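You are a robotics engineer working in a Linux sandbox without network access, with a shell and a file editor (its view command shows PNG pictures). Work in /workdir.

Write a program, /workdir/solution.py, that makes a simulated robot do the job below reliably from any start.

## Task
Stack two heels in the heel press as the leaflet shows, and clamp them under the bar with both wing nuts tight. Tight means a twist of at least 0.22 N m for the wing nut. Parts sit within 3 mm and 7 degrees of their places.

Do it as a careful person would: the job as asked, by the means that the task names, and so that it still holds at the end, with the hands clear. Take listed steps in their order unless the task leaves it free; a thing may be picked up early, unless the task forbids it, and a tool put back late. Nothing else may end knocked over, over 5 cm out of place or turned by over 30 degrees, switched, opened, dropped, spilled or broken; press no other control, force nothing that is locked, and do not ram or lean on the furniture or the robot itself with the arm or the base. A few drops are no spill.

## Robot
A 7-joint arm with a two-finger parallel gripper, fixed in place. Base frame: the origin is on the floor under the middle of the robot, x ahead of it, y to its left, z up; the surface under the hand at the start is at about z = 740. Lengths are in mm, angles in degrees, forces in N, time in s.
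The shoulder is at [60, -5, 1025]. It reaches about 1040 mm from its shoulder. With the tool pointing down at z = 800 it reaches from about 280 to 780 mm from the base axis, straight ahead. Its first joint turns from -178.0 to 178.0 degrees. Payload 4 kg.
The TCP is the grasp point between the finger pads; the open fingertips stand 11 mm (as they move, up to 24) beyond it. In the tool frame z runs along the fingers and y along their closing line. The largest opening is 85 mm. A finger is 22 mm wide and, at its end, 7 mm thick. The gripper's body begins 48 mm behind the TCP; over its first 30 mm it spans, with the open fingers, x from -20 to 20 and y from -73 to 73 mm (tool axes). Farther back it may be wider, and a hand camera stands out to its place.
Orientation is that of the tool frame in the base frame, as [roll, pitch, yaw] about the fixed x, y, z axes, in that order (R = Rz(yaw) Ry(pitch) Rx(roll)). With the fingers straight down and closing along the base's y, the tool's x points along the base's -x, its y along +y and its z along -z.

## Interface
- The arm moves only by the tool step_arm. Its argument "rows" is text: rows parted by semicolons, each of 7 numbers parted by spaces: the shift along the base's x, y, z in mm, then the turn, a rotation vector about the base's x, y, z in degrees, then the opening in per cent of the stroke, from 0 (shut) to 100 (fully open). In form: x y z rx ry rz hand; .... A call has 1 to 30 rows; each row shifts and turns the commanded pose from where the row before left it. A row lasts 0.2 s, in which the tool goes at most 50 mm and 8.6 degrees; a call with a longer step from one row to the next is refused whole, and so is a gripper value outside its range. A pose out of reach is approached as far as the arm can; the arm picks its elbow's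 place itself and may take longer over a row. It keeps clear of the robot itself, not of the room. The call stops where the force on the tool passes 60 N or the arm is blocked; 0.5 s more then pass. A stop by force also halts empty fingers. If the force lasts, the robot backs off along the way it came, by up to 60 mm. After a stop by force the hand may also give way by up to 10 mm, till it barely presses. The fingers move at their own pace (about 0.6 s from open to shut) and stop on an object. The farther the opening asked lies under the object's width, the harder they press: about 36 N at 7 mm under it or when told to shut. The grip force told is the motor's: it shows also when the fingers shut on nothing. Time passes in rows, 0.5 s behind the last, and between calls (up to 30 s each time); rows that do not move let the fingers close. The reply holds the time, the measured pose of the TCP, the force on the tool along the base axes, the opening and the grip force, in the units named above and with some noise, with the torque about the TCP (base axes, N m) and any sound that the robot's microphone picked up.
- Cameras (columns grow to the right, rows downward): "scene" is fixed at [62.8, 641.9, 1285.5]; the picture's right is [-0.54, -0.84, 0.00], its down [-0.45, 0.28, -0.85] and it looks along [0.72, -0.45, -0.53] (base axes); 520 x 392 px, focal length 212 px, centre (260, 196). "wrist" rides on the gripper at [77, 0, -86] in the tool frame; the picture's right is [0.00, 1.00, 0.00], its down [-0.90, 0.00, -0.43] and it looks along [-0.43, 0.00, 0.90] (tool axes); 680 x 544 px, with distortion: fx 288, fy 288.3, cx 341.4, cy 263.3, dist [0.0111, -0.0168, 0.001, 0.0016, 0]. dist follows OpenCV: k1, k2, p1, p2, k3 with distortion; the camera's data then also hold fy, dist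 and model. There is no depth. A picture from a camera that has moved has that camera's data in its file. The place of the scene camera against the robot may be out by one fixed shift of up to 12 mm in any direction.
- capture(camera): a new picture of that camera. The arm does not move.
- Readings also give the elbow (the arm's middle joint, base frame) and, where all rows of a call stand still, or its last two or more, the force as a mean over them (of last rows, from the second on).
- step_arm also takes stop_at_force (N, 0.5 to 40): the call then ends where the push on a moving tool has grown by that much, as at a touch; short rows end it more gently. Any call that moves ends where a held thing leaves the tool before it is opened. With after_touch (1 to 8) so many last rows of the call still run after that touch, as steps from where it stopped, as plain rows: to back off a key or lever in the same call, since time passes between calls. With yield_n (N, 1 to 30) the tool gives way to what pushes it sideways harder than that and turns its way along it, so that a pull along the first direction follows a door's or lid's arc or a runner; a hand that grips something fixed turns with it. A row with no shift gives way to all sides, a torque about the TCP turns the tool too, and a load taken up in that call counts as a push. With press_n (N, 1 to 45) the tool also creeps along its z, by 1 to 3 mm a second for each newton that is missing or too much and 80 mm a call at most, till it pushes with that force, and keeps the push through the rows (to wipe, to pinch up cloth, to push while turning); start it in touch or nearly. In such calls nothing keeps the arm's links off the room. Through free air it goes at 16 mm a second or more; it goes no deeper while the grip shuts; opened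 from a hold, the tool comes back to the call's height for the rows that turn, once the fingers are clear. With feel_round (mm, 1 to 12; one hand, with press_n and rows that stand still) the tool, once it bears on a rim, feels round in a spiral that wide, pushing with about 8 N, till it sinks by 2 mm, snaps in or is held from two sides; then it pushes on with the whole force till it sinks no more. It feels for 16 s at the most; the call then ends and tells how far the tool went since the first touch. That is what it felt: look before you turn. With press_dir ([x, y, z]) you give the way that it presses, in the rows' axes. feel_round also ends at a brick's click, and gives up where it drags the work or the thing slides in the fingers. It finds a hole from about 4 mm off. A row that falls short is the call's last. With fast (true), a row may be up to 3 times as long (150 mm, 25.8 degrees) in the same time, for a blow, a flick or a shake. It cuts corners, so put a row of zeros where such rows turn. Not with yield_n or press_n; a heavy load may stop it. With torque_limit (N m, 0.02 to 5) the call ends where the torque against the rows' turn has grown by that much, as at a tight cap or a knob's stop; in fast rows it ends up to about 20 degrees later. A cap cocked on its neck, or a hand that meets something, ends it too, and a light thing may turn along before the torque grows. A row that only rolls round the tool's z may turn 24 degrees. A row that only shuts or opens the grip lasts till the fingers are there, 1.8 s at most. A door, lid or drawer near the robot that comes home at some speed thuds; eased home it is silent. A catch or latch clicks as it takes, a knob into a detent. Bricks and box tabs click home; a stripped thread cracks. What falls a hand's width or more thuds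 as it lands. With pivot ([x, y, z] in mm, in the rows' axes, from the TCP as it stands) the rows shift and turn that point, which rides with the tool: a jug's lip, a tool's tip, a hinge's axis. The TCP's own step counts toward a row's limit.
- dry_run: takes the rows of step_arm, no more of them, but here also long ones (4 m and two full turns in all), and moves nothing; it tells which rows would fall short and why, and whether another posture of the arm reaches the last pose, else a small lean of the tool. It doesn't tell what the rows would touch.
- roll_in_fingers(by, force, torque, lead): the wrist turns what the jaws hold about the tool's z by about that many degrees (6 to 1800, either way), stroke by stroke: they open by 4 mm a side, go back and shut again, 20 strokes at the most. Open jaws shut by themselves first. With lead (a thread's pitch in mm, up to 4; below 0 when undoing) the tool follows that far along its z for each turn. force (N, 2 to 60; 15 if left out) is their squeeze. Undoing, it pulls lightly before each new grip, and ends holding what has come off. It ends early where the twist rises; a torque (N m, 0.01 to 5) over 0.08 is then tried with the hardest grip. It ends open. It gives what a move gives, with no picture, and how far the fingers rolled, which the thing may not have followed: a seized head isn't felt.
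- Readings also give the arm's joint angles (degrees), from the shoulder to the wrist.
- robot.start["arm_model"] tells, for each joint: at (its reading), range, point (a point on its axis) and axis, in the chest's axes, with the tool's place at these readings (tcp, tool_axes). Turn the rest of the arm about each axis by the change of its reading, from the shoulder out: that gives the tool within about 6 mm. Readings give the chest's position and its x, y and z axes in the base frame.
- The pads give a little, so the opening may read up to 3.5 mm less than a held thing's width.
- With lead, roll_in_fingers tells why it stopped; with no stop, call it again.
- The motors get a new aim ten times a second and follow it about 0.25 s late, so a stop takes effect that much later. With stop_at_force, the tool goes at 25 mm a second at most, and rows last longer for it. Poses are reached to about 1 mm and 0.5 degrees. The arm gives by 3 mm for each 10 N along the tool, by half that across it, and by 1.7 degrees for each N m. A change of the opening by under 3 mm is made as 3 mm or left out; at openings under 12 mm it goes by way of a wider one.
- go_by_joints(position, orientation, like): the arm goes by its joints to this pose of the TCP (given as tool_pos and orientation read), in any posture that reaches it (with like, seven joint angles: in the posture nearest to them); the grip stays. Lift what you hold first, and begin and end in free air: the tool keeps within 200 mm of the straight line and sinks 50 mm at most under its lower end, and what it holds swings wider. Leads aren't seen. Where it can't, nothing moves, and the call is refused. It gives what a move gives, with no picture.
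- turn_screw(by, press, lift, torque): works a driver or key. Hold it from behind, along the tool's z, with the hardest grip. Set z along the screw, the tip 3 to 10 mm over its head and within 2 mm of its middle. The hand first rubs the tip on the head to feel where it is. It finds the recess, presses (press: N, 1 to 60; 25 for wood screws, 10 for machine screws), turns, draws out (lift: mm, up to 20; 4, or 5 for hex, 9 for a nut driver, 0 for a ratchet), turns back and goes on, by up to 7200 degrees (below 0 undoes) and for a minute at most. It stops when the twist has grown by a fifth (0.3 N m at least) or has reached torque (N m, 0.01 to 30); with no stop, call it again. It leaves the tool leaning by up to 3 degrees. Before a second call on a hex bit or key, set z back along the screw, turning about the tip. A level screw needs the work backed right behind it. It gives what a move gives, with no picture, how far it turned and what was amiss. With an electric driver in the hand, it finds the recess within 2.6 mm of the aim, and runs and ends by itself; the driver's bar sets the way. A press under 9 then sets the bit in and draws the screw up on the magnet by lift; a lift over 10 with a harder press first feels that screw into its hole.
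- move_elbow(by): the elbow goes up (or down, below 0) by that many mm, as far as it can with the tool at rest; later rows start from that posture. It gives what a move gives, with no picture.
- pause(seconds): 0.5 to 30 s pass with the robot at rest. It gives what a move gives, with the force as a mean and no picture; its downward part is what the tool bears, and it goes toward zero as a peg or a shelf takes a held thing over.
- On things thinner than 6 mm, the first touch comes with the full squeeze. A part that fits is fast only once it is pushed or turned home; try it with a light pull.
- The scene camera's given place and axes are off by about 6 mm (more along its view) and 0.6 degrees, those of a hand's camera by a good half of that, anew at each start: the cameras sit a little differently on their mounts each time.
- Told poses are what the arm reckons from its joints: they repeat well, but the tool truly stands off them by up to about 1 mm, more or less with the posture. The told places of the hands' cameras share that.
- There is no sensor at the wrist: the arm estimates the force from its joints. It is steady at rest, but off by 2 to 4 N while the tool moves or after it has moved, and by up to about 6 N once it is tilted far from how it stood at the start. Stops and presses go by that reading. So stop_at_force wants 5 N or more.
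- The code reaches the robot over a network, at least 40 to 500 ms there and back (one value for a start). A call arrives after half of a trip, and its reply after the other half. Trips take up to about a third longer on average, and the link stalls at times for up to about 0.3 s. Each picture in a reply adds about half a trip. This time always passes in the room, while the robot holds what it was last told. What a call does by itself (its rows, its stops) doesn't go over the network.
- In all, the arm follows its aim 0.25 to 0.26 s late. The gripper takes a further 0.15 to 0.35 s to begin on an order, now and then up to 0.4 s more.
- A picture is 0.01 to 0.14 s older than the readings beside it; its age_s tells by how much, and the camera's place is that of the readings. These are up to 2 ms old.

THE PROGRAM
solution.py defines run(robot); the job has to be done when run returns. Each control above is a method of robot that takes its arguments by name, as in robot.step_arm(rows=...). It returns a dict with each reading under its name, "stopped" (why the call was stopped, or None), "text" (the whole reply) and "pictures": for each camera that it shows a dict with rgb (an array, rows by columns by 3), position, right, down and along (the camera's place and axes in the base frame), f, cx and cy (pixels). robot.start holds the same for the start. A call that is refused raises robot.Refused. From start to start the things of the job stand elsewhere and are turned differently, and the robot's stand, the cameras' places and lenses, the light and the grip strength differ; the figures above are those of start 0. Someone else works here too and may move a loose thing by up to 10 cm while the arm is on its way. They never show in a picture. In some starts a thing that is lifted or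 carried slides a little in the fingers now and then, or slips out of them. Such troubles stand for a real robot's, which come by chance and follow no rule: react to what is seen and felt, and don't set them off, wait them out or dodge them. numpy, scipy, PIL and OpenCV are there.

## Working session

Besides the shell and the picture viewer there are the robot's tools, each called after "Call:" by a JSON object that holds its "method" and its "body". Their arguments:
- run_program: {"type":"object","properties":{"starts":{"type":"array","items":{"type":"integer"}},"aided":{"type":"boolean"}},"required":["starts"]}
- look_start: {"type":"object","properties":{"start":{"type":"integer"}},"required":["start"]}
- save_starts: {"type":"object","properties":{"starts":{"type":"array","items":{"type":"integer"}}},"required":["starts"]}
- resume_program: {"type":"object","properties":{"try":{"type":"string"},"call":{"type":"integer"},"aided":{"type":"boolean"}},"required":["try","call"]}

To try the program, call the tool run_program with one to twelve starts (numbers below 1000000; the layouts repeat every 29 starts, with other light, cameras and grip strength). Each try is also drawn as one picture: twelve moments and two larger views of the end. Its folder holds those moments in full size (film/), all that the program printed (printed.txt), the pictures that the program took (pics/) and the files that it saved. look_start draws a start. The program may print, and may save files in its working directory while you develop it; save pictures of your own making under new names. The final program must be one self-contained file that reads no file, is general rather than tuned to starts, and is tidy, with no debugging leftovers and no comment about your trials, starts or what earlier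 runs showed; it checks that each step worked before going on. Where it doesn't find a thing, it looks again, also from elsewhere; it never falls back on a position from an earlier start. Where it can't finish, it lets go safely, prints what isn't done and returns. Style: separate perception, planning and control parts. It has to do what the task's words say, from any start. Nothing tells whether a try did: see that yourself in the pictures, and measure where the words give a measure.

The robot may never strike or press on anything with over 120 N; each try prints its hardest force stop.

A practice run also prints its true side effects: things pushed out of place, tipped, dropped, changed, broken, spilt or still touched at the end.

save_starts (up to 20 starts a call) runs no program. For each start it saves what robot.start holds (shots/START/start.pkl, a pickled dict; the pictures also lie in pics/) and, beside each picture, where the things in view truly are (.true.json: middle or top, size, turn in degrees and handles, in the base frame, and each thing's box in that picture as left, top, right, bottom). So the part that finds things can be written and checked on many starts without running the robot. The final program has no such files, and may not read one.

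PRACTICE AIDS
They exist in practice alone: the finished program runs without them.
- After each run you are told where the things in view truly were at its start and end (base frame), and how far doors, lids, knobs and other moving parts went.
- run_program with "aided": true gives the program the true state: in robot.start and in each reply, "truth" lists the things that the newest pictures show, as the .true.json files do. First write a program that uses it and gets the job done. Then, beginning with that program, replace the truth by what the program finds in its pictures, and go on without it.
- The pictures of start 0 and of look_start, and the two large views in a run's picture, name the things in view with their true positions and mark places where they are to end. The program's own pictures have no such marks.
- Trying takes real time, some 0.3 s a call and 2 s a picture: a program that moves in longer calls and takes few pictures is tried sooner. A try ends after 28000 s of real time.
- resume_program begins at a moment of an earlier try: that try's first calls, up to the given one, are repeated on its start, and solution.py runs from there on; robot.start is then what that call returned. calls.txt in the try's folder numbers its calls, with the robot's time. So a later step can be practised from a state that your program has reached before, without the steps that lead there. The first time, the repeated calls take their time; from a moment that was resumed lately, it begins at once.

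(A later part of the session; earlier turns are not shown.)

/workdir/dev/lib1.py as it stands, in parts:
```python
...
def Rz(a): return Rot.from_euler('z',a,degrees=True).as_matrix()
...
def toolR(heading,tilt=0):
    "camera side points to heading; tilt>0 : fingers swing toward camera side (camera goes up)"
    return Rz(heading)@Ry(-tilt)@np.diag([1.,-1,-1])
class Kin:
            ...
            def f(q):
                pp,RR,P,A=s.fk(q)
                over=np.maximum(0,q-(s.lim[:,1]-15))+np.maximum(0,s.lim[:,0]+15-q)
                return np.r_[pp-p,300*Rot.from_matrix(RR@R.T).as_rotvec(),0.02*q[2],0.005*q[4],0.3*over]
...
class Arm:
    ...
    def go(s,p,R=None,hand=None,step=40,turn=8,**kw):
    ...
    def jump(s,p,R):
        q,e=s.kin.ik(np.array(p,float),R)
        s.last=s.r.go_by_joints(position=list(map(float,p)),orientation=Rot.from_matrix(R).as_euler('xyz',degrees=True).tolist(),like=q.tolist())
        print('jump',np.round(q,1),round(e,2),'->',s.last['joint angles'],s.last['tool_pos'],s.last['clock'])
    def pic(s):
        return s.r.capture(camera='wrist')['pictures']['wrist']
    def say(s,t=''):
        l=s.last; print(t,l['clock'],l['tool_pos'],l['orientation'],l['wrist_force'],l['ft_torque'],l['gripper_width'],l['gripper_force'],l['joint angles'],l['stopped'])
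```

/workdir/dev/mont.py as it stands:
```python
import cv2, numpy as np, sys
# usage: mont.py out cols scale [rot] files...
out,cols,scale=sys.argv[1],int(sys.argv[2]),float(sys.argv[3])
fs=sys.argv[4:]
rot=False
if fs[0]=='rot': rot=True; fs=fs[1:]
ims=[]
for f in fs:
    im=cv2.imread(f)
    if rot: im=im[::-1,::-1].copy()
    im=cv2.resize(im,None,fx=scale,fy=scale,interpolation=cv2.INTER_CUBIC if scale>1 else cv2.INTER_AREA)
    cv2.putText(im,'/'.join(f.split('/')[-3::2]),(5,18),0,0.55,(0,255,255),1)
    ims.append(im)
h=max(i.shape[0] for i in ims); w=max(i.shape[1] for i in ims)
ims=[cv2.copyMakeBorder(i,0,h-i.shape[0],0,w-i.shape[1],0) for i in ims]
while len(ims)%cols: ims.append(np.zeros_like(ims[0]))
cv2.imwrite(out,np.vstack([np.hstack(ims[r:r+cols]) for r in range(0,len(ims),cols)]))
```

```bash
cd /workdir; ls runs/004_start0; grep -v truth runs/004_start0/printed.txt | sed -n '2,46p' | cut -c1-175 | sed 's/85.2 0.[01]//'; F=($(ls runs/004_start0/pics/*wrist.png)); python3 dev/mont.py /tmp/a.png 5 0.6 ${F[@]:1:17}
```

```text
calls.txt
film
film.png
pics
printed.txt
solution.py
views.pkl
 2.7 [499.9, 0.3, 999.9] [180.0, 0.0, 180.0] [1.1, -0.1, 1.3] [0.03, 0.0, 0.04]  [-17.9, 22.4, -25.5, 89.6, 10.0, 70.2, 170.7] None
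jump [-0.2 20.3  0.  90.2  0.  69.5  0.2] 0.0 -> [0.9, 20.3, 1.8, 90.1, -0.8, 69.7, 1.2] [500.2, -0.7, 1000.5] 12.8
a 14.3 [590.2, -19.3, 899.1] [179.9, 0.0, -0.3] [0.8, -0.4, 1.0] [0.1, 0.0, 0.03]  [-1.7, 37.2, 0.7, 81.5, -0.4, 61.3, 2.2] None
b 15.1 [589.1, -20.1, 900.4] [179.9, -0.1, 0.2] [0.5, -0.1, 0.4] [0.04, 0.0, -0.05]  [-1.9, 37.0, 0.6, 81.6, -0.3, 61.3, 2.7] None
a 16.1 [590.3, -19.8, 860.6] [179.9, -0.1, 0.2] [0.0, 0.9, 0.1] [-0.11, -0.03, 0.07]  [-1.9, 40.0, 0.6, 84.2, -0.3, 55.7, 2.7] None
b 16.9 [590.4, -19.7, 859.4] [179.9, 0.0, -0.3] [0.8, 1.1, 0.3] [-0.15, 0.05, 0.07] 85.2 0.2 [-1.8, 40.1, 0.7, 84.3, -0.4, 55.5, 2.3] None
a 18.4 [589.8, -80.4, 859.9] [-179.7, 0.2, -29.8] [1.0, -1.3, 1.2] [0.16, 0.19, 0.15]  [-4.2, 40.7, 8.2, 83.2, -6.8, 56.7, -15.6] None
b 19.1 [590.0, -80.3, 860.2] [179.7, 0.1, -30.2] [1.7, -1.0, -0.5] [0.12, 0.23, 0.05]  [-3.6, 40.8, 8.6, 82.9, -6.4, 56.9, -16.5] None
a 21.5 [589.7, 39.3, 859.4] [-179.7, -0.3, 30.2] [2.1, 0.0, -0.1] [-0.01, 0.23, 0.0]  [-0.5, 40.5, -7.5, 84.1, 5.4, 55.6, 21.9] None
b 22.2 [589.8, 40.6, 860.0] [-179.9, 0.1, 30.2] [1.6, 0.7, 0.1] [-0.17, 0.14, 0.04]  [-0.1, 40.7, -7.3, 83.6, 5.7, 56.2, 21.5] None
a 24.6 [635.6, -20.1, 880.4] [179.8, 0.1, 89.6] [1.1, 0.6, 0.9] [-0.24, -0.01, 0.05]  [-13.3, 46.2, -22.3, 71.3, 17.6, 65.6, 79.7] None
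b 25.4 [635.3, -20.0, 880.0] [179.9, 0.0, 90.2] [0.6, 1.4, 0.6] [-0.36, -0.01, 0.02]  [-13.4, 46.3, -22.5, 71.3, 17.7, 65.6, 80.2] None
a 28.4 [635.3, -19.6, 880.3] [-179.6, -0.1, -0.4] [2.7, 0.1, 1.4] [-0.02, 0.56, 0.01]  [-2.4, 44.0, -0.2, 71.8, -0.3, 64.1, 2.0] None
b 29.2 [634.5, -20.3, 880.3] [179.6, -0.2, 0.3] [2.6, -0.3, 1.3] [0.06, 0.48, -0.01]  [-1.9, 43.9, 0.0, 72.2, 0.4, 63.7, 2.1] None
a 32.2 [634.7, -19.7, 879.8] [-179.8, 0.2, -90.3] [1.6, 0.4, 2.6] [-0.11, 0.23, -0.1]  [9.2, 44.8, 22.2, 72.8, -17.3, 65.3, -76.1] None
b 33.0 [635.0, -19.8, 879.9] [-180.0, -0.1, -89.7] [0.4, 0.4, 0.5] [-0.14, 0.07, -0.11]  [9.4, 45.0, 22.2, 72.4, -16.9, 65.7, -75.9] None
a 36.1 [589.5, -20.8, 880.0] [179.9, -20.0, 0.0] [1.3, -0.1, 2.0] [0.03, 0.1, -0.04]  [-5.8, 28.9, -4.0, 106.2, 2.7, 25.0, 0.4] None
b 36.8 [590.4, -20.0, 880.5] [180.0, -19.9, -0.3] [1.2, -0.2, 1.8] [0.01, 0.03, -0.02]  [-5.6, 29.0, -3.9, 106.0, 2.6, 25.2, 0.1] None
a 40.2 [634.4, -60.8, 869.5] [180.0, 19.8, -89.9] [1.2, -0.2, -0.7] [0.17, 0.21, 0.12]  [-11.1, 48.9, 10.4, 68.1, -28.0, 72.4, -60.7] None
b 41.0 [634.6, -59.1, 870.2] [-179.7, 20.3, -89.8] [1.5, -0.4, 0.3] [0.14, 0.23, 0.09]  [-11.4, 48.8, 10.1, 68.2, -28.4, 72.3, -60.4] None
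a 43.2 [635.5, -20.3, 870.3] [-179.8, 10.1, -150.1] [2.0, 1.4, -0.2] [-0.12, 0.27, 0.07]  [12.4, 41.8, 30.3, 84.9, -32.8, 53.7, -121.4] None
b 44.0 [635.5, -19.8, 869.3] [179.7, 9.8, -150.1] [2.2, 0.8, -0.1] [0.01, 0.34, 0.11]  [12.1, 42.1, 30.1, 84.3, -32.8, 54.4, -121.4] None
a 46.2 [600.3, -20.5, 871.2] [-179.9, 0.0, -90.0] [0.7, 0.3, 0.3] [-0.11, 0.13, 0.01]  [8.8, 41.0, 19.4, 81.8, -14.7, 59.6, -76.3] None
b 47.0 [600.1, -18.8, 869.5] [-180.0, 0.0, -90.0] [0.6, 0.5, -0.1] [-0.17, 0.06, -0.03]  [8.9, 41.2, 19.4, 81.9, -14.8, 59.4, -76.5] None
a 50.0 [599.6, -20.7, 869.5] [179.7, 0.0, 0.4] [1.3, 0.2, 0.6] [0.06, 0.27, 0.02]  [-4.2, 40.6, -3.6, 81.3, 3.2, 58.1, 0.2] None
b 50.8 [600.3, -19.7, 870.0] [-179.6, 0.2, -0.2] [1.0, 0.4, 0.5] [-0.02, 0.16, 0.06]  [-4.6, 40.8, -3.8, 80.9, 2.5, 58.6, 0.2] None
a 53.9 [600.3, -19.9, 870.0] [179.8, -0.2, 90.2] [-0.6, -1.7, -0.3] [0.12, -0.06, 0.15]  [-17.2, 43.5, -26.7, 80.8, 20.6, 60.3, 77.0] None
b 54.6 [600.3, -19.3, 870.1] [-180.0, 0.1, 89.6] [-0.2, -0.9, 0.9] [0.03, 0.02, 0.1]  [-16.7, 43.6, -26.3, 80.5, 20.7, 60.7, 76.2] None
a 57.0 [639.2, -20.9, 869.7] [-179.9, -0.3, 150.1] [0.3, -0.3, -0.1] [0.12, 0.09, -0.09]  [-21.4, 52.2, -41.1, 70.0, 33.5, 69.8, 130.3] None
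b 57.7 [640.3, -19.8, 870.8] [-179.9, 0.2, 150.1] [0.1, -0.6, -0.8] [0.18, -0.01, -0.16]  [-21.2, 52.0, -41.0, 70.2, 33.7, 69.4, 130.1] None
a 59.1 [640.3, -20.3, 869.3] [179.8, -0.1, -179.8] [0.9, -0.6, 0.6] [0.02, 0.12, -0.09]  [-23.7, 54.3, -47.4, 69.8, 38.8, 71.7, 157.3] None
b 59.9 [640.4, -20.3, 869.7] [179.9, -0.1, -179.9] [1.4, -0.5, 1.0] [0.02, 0.19, -0.08]  [-23.7, 54.2, -47.3, 69.9, 38.7, 71.6, 157.2] None
a 61.7 [598.8, -19.0, 860.8] [-179.9, 30.1, 179.8] [2.9, -0.7, 1.8] [0.03, 0.39, 0.23]  [-32.1, 37.6, -42.2, 115.2, 84.7, 22.9, 105.2] None
b 62.4 [600.9, -20.1, 860.1] [-179.9, 30.0, 179.7] [2.2, -0.3, 2.1] [-0.01, 0.3, 0.17]  [-32.1, 37.9, -42.3, 114.8, 84.5, 23.1, 105.7] None
a 63.7 [599.5, -80.0, 850.4] [179.5, 35.1, 179.8] [1.0, 0.7, 1.5] [-0.15, 0.33, -0.02]  [-45.0, 42.3, -46.9, 118.8, 111.3, 21.2, 90.1] None
b 64.4 [600.0, -80.6, 849.1] [-180.0, 34.9, -179.9] [0.1, 0.0, 1.8] [-0.1, 0.29, 0.03]  [-44.4, 42.2, -46.3, 118.6, 110.5, 21.3, 90.7] None
0.3 65.3 [600.8, -79.8, 849.3] [-179.9, 34.9, -179.9] [0.0, -0.6, 2.0] [-0.05, 0.27, 0.08]  [-44.2, 42.2, -46.2, 118.5, 110.4, 21.4, 90.7] None
0.3 66.1 [600.7, -79.7, 849.3] [-180.0, 34.9, -179.9] [0.1, -0.4, 1.9] [-0.05, 0.26, 0.07]  [-44.2, 42.2, -46.3, 118.5, 110.4, 21.4, 90.7] None
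0.3 66.8 [600.7, -79.7, 849.3] [-179.9, 34.9, -179.9] [0.0, -0.5, 2.0] [-0.05, 0.27, 0.07]  [-44.2, 42.2, -46.3, 118.5, 110.4, 21.4, 90.7] None
-0.3 67.6 [600.7, -79.7, 849.3] [-179.9, 34.9, -179.9] [-0.1, -0.4, 1.8] [-0.04, 0.24, 0.07]  [-44.2, 42.2, -46.3, 118.5, 110.4, 21.4, 90.7] None
-0.3 68.3 [600.8, -79.7, 849.3] [-179.9, 34.9, -179.9] [0.1, -0.5, 1.9] [-0.04, 0.25, 0.07]  [-44.2, 42.2, -46.3, 118.5, 110.4, 21.4, 90.7] None
-0.3 69.1 [600.2, -80.8, 849.1] [-180.0, 34.9, -179.9] [0.4, -0.3, 1.9] [-0.06, 0.32, 0.05]  [-44.4, 42.2, -46.3, 118.6, 110.5, 21.3, 90.7] None
0 69.8 [600.2, -80.9, 849.3] [-179.9, 34.9, -179.9] [0.3, -0.3, 1.9] [-0.05, 0.3, 0.05]  [-44.4, 42.1, -46.3, 118.6, 110.5, 21.3, 90.7] None
0 70.6 [600.2, -80.8, 849.2] [-180.0, 34.9, -179.9] [0.4, -0.3, 2.0] [-0.05, 0.33, 0.04]  [-44.4, 42.1, -46.3, 118.6, 110.5, 21.3, 90.7] None
        [132, 134, 127],
```

View /tmp/a.png

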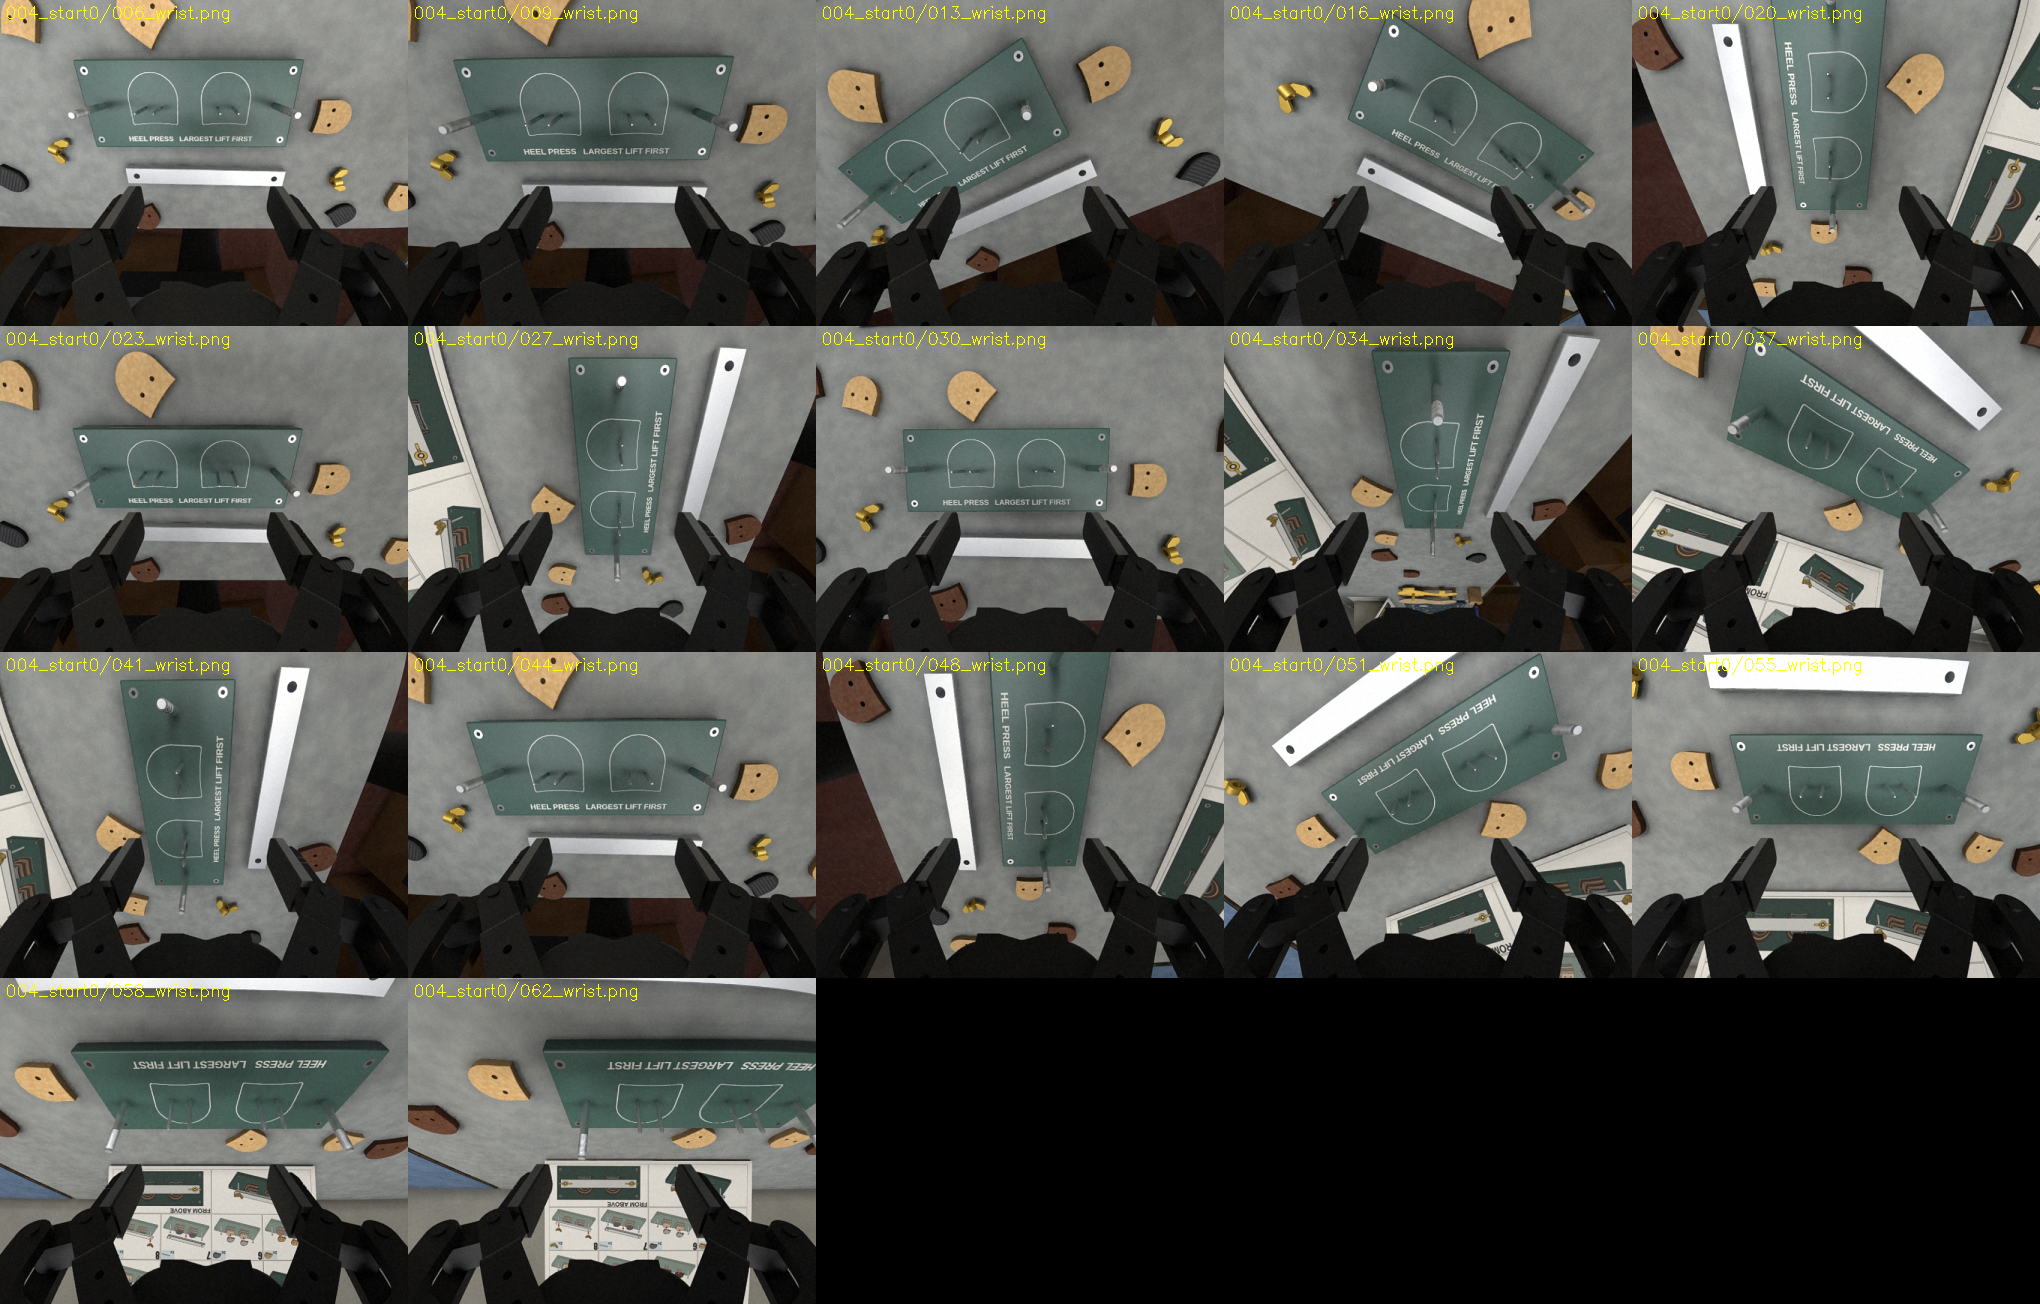

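```bash
cd /workdir; cat > dev/cam.py <<'E'
import numpy as np, cv2, json, pickle, glob
from scipy.spatial.transform import Rotation as Rot
from scipy.optimize import least_squares
class Cam:
    def __init__(s,c,corr=np.zeros(6)):
        s.c=c; s.rgb=c['rgb']
        R=np.array([c['right'],c['down'],c['along']]).T
        u,_,v=np.linalg.svd(R); R=u@v
        s.p=np.array(c['position'])+R@corr[:3]; s.R=R@Rot.from_rotvec(corr[3:],degrees=True).as_matrix()
        s.K=np.array([[c['f'],0,c['cx']],[0,c['fy'],c['cy']],[0,0,1]]); s.d=np.array(c['dist'])
    def proj(s,P):
        P=np.asarray(P,float); q=(P-s.p)@s.R; x=q[...,0]/q[...,2]; y=q[...,1]/q[...,2]
        k1,k2,p1,p2,k3=s.d; r=x*x+y*y; g=1+k1*r+k2*r*r+k3*r**3
        return np.stack([s.K[0,0]*(x*g+2*p1*x*y+p2*(r+2*x*x))+s.K[0,2],s.K[1,1]*(y*g+p1*(r+2*y*y)+2*p2*x*y)+s.K[1,2]],-1)
    def ortho(s,o,ex,ey,xr,yr,res):
        X,Y=np.meshgrid(np.arange(*xr,res),np.arange(*yr,res))
        uv=s.proj(np.array(o)+X[...,None]*np.array(ex)+Y[...,None]*np.array(ey)).astype(np.float32)
        return cv2.remap(s.rgb,uv[...,0],uv[...,1],cv2.INTER_CUBIC)
def load(f):
    c=json.load(open(f.replace('.png','.json'))); c['rgb']=cv2.imread(f)[...,::-1].copy(); return c
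E
python3 - <<'E'
exec(open('/workdir/dev/cam.py').read())
L=pickle.load(open('/workdir/runs/004_start0/views.pkl','rb'))
ims=[Cam(L[i][1]).ortho([630,-20,760],[0,-1,0],[-1,0,0],(-150,150),(-75,75),0.3) for i in (1,4,6,7,11,14)]
cv2.imwrite('/tmp/a.png',np.vstack([np.hstack(ims[i:i+2]) for i in (0,2,4)])[...,::-1])
E
```

```text
(no output)
```

View /tmp/a.png

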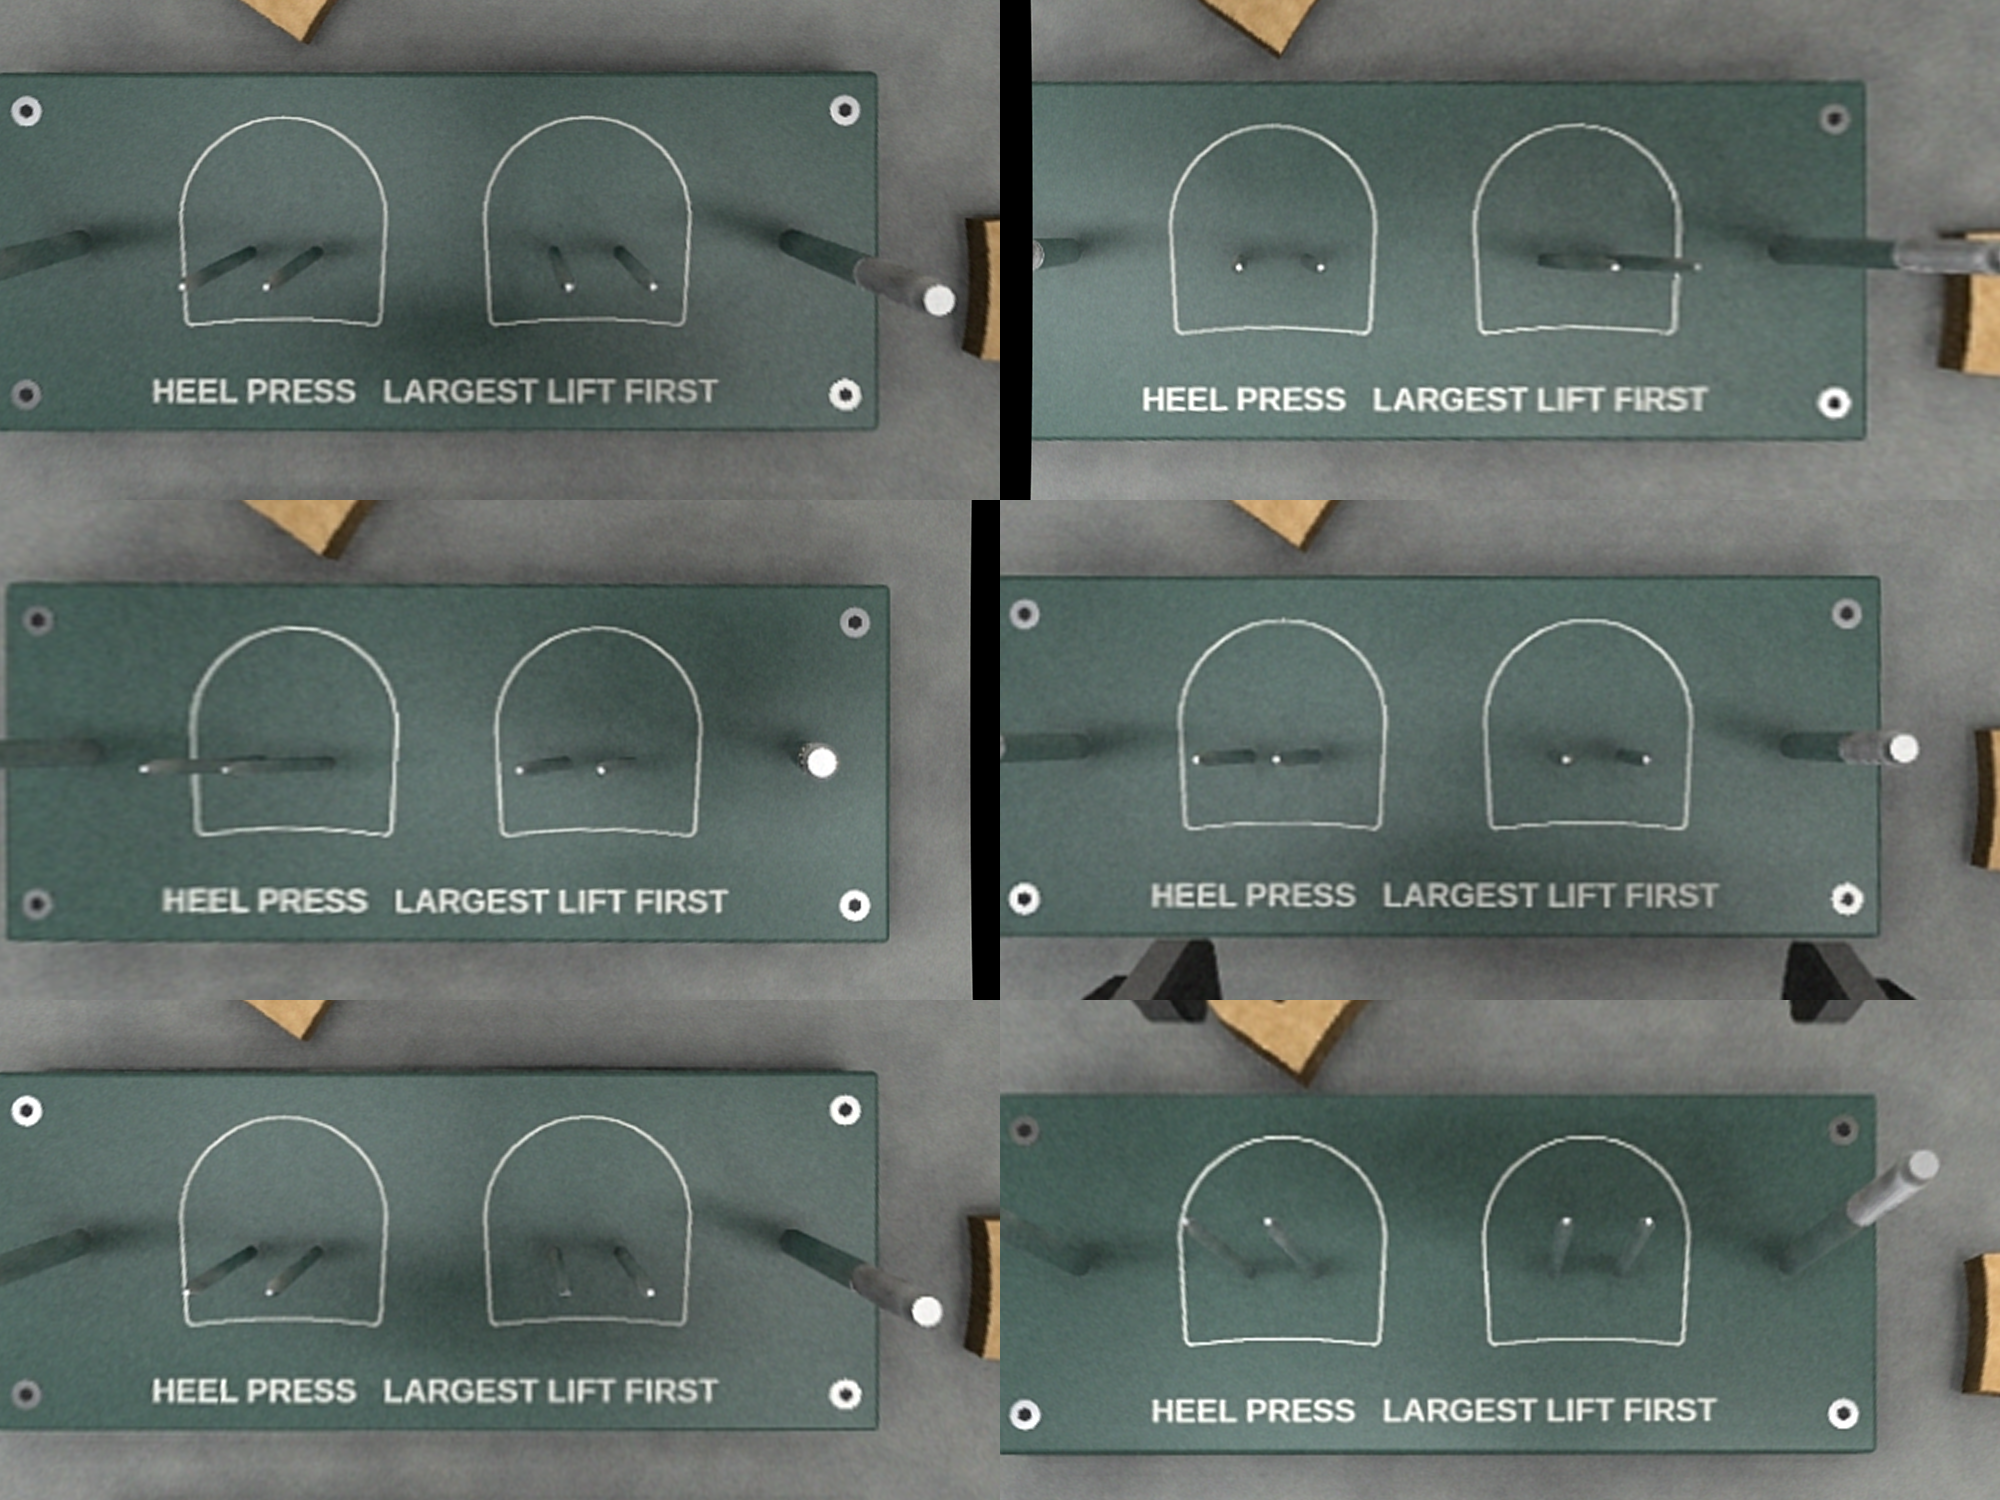

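```bash
cd /workdir; cat > dev/ba.py <<'E'
exec(open('/workdir/dev/cam.py').read())
np.set_printoptions(precision=2,suppress=True,linewidth=150)
L=pickle.load(open('/workdir/runs/004_start0/views.pkl','rb'))
C=[l[1] for l in L]
def spot(cam,P,r,sign,win):
    res=0.1; n=win+2.5*r
    g=cam.ortho(P,[1,0,0],[0,1,0],(-n,n),(-n,n),res).astype(np.float32)
    if (g.sum(2)==0).mean()>0.02: return None
    g=g.mean(2)
    d=sign*(cv2.GaussianBlur(g,(0,0),0.6*r/res)-cv2.GaussianBlur(g,(0,0),1.0*r/res))
    k=int(2.5*r/res); d=d[k:-k,k:-k]
    y,x=np.unravel_index(d.argmax(),d.shape)
    if d.max()<2.5 or min(x,y)<2 or max(x,y)>d.shape[0]-3: return None
    return cam.proj(np.array(P)+[(x+k)*res-n,(y+k)*res-n,0])
cx,cy=627.5,-0.3
pts={f's{i}':([cx+a,cy+b,760],2.0,-1) for i,(a,b) in enumerate([(42.5,123),(42.5,-123),(-42.5,123),(-42.5,-123)])}
for i,b in enumerate((55.5,35.5,-35.5,-55.5)): pts[f'p{i}']=([cx+0.5,cy+b,794],0.9,1)
pts['t0']=([cx+3,cy+106,828],3.5,1); pts['t1']=([cx+3,cy-106,828],3.5,1)
pts['b0']=([521,89,752],4,-1); pts['b1']=([517,-131,752],4,-1)
names=list(pts); X=np.array([pts[n][0] for n in names],float); corr=np.zeros(6)
for it,win in enumerate((6,5,3,2,1.5)):
    obs=[]
    for ci,c in enumerate(C):
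        cam=Cam(c,corr)
        for j,n in enumerate(names):
            if it==0 and n[0]!='s': continue
            uv=cam.proj(X[j])
            if uv[1]>300: continue
            o=spot(cam,X[j],pts[n][1],pts[n][2],win)
            if o is not None: obs.append((ci,j,o))
    def f(x):
        cams=[Cam(c,x[:6]) for c in C]; XX=x[6:].reshape(-1,3)
        return np.r_[np.concatenate([cams[ci].proj(XX[j])-o for ci,j,o in obs]),(XX-X).ravel()*0.01]
    r=least_squares(f,np.r_[corr,X.ravel()],loss='cauchy',f_scale=0.7); corr=r.x[:6]; X=r.x[6:].reshape(-1,3)
    print(len(obs),corr,np.median(abs(r.fun[:2*len(obs)])))
print(dict(zip(names,X.round(2).tolist())))
# free per-view pose
def f2(x):
    cams=[Cam(c,corr+x[6*i:6*i+6]) for i,c in enumerate(C)]; XX=x[6*len(C):].reshape(-1,3)
    return np.r_[np.concatenate([cams[ci].proj(XX[j])-o for ci,j,o in obs]),(x[:6*len(C)].reshape(-1,6)*[.2,.2,.2,1.5,1.5,1.5]).ravel()]
r=least_squares(f2,np.r_[np.zeros(6*len(C)),X.ravel()],loss='cauchy',f_scale=0.3); X=r.x[6*len(C):].reshape(-1,3); D=r.x[:6*len(C)].reshape(-1,6)
print(np.median(abs(r.fun[:2*len(obs)]))); print(D.std(0))
o=X[:4].mean(0); ey=(X[0]+X[2]-X[1]-X[3]); ey/=np.linalg.norm(ey); ex=np.cross(ey,[0,0,1]); print(o,ey)
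for j,n in enumerate(names): print(n,(X[j]-o)@np.array([ex,ey,np.cross(ex,ey)]).T,sum(ob[1]==j for ob in obs))
pickle.dump((corr,D,o,ex,ey),open('/tmp/ba.pkl','wb'))
E
python3 dev/ba.py
```

```text
44 [-0.11  1.62  2.56  0.02 -0.02 -0.09] 0.19549990491751146
131 [-0.06  1.44  2.59  0.01 -0.02 -0.08] 0.1646821151656752
139 [-0.15  1.58  2.52  0.04 -0.   -0.07] 0.16525543770299578
138 [-0.14  1.59  2.56  0.04 -0.   -0.07] 0.1652208503500674
138 [-0.14  1.58  2.55  0.04 -0.   -0.07] 0.1777312516590399
{'s0': [669.27, 124.07, 756.22], 's1': [669.6, -123.98, 756.61], 's2': [583.27, 123.84, 756.44], 's3': [583.69, -124.1, 756.73], 'p0': [626.37, 55.92, 796.73], 'p1': [626.44, 35.97, 796.6], 'p2': [626.51, -36.1, 796.72], 'p3': [626.51, -56.04, 796.73], 't0': [629.37, 107.93, 819.22], 't1': [629.73, -108.01, 819.46], 'b0': [521.41, 86.21, 752.33], 'b1': [516.7, -129.14, 752.0]}
0.060113391901552404
[0.16 0.19 0.22 0.03 0.03 0.05]
[626.4   -0.16 756.47] [-0.  1. -0.]
s0 [ 42.96 123.93  -0.09] 11
s1 [  42.97 -123.95   -0.06] 14
s2 [-42.96 123.94   0.09] 10
s3 [ -42.97 -123.92    0.06] 14
p0 [ 0.03 56.02 40.23] 12
p1 [ 0.02 36.04 40.19] 12
p2 [  0.   -35.95  40.18] 16
p3 [  0.03 -55.93  40.14] 15
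t0 [  3.09 107.86  62.82] 9
t1 [   3.08 -107.95   62.8 ] 12
b0 [-105.06   86.88   -4.7 ] 6
b1 [-110.03 -128.89   -4.75] 7
```

```bash
cd /workdir
python3 - <<'E'
exec(open('/workdir/dev/cam.py').read())
corr,D,o,ex,ey=pickle.load(open('/tmp/ba.pkl','rb'))
L=pickle.load(open('/workdir/runs/004_start0/views.pkl','rb'))
def grid(im,res,x0,y0):
    im=im.copy()
    for v in range(-200,200,5):
        for a,c0 in ((0,x0),(1,y0)):
            k=int(round((v-c0)/res))
            if 0<=k<im.shape[1-a]:
                sl=(slice(None,None,6),k) if a==0 else (k,slice(None,None,6))
                im[sl]=(255,0,0) if v==0 else ((255,255,0) if v%10==0 else (0,160,255))
    return im
ims=[]
cam=Cam(L[7][1],corr+D[7]); ims.append(grid(cam.ortho(np.r_[o[:2]-46*ey[:2],756.2],-ey,-ex,(-40,40),(-45,35),0.125),0.125,-40,-45))
def part(c,xy,yaw,z):
    a=np.radians(yaw); e=np.array([np.cos(a),np.sin(a),0]); n=np.array([-e[1],e[0],0])
    im=c.ortho([*xy,z],e,-n,(-40,40),(-40,40),0.125)
    im=np.clip(im*(170/np.percentile(im,90)),0,255).astype(np.uint8)
    return grid(im,0.125,-40,-40)
P='/workdir/runs/003_start0/pics/'
ims.append(part(Cam(L[5][1],corr+D[5]),(729,49),-38,749))
ims.append(part(Cam(load(P+'020_wrist.png'),corr),(429,87),110,749))
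ims.append(part(Cam(load(P+'013_wrist.png'),corr),(613,-195),178,749))
ims.append(part(Cam(load(P+'023_wrist.png'),corr),(509,300),147,748))
ims.append(part(Cam(load(P+'018_wrist.png'),corr),(564,197),-27,750))
cv2.imwrite('/tmp/a.png',np.vstack([np.hstack(ims[i:i+3]) for i in (0,3)])[...,::-1])
E
```

```text
(no output)
```

View /tmp/a.png

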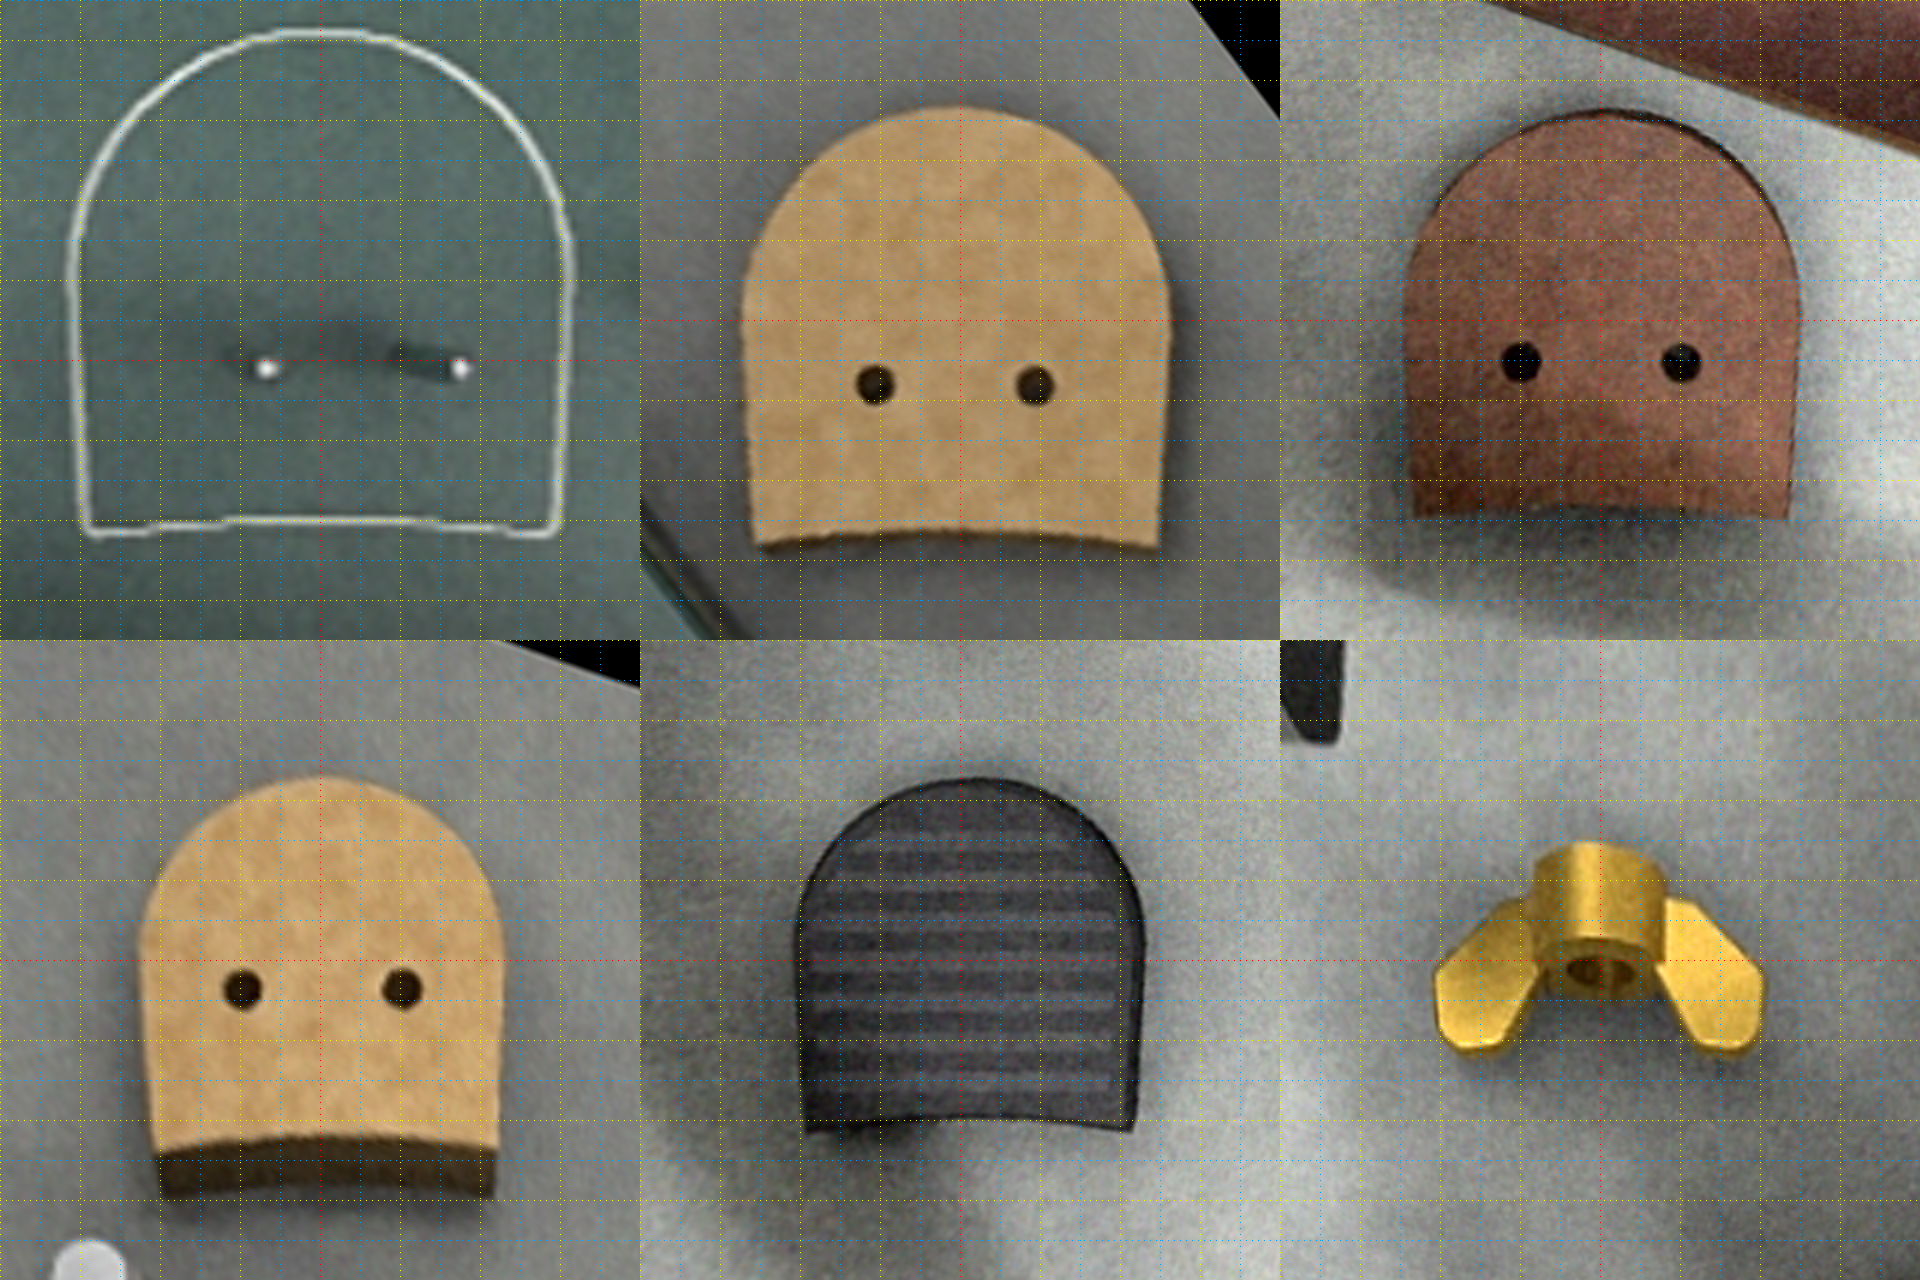

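```bash
cd /workdir
python3 -c "
import cv2,glob
for f in sorted(glob.glob('runs/004_start0/film/*'))[:2]+['runs/004_start0/film.png']: print(f,cv2.imread(f).shape)
"; ls runs/004_start0/film
```

```text
runs/004_start0/film/00_0s.png (400, 640, 3)
runs/004_start0/film/01_13s.png (400, 640, 3)
runs/004_start0/film.png (1000, 1280, 3)
00_0s.png
01_13s.png
02_18s.png
03_25s.png
04_32s.png
05_40s.png
06_46s.png
07_54s.png
08_59s.png
09_64s.png
10_70s.png
11_71s.png
```

View /workdir/runs/004_start0/film.png

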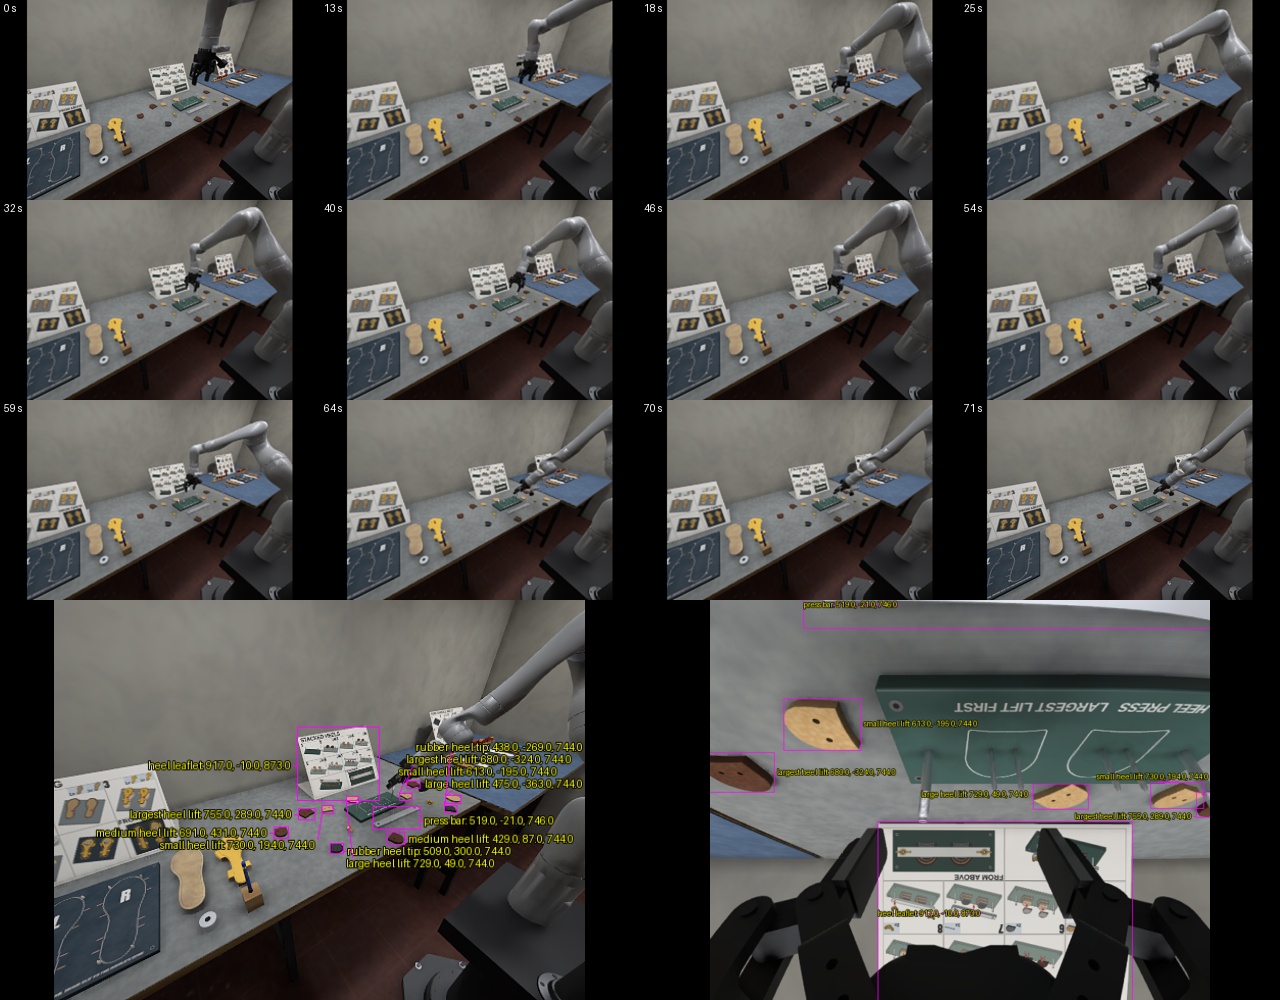

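```bash
cd /workdir; cat dev/lib1.py > solution.py; cat >> solution.py <<'E'
def run(robot):
    a=Arm(robot); import sys; sys.stdout=open('log.txt','w')
    s=robot.start['pictures']['scene']
    P=s['position']+260*s['along']+100*s['down']
    R=np.array([s['along'],s['right'],s['down']]).T
    if np.linalg.det(R)<0: R[:,1]*=-1
    a.jump(P,R)
    log=[]
    for h in (100,70,50,20):
        a.go(P,R,hand=h); a.last=robot.pause(seconds=1); a.say(h); log.append((a.last,robot.capture(camera='scene')['pictures']['scene'],a.pic()))
    R2=R@Rz(-90)
    a.go(P,R2,hand=50); a.say(); log.append((a.last,robot.capture(camera='scene')['pictures']['scene'],a.pic()))
    pickle.dump(log,open('views.pkl','wb'))
    a.jump([500,0,1080],toolR(0))
    a.go([620,0,900],toolR(0),hand=60); a.say()
    def st(rows,**k):
        a.last=robot.step_arm(rows=';'.join(' '.join(map(str,r))+' 0 0 0 60' for r in rows),**k); l=a.last; print(rows[0],len(rows),l['clock'],l['tool_pos'],l['orientation'],l['wrist_force'])
    for i in range(3): st([(0,0,0)])
    for i in range(10): st([(0.2,0,0)])
    for i in range(6): st([(0,0.5,0)])
    for i in range(6): st([(0,0,-3)])
    for i in range(6): st([(0,0,1)]*5)
    for i in range(6): st([(0,0,-2)]*3,stop_at_force=8)
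    for h in (55,50,45,44,43,42,30,10,0,20,100):
        a.last=robot.step_arm(rows=f'0 0 0 0 0 0 {h}'); a.say(h)
    sys.stdout.close(); sys.stdout=sys.__stdout__
E
```

```text
(no output)
```

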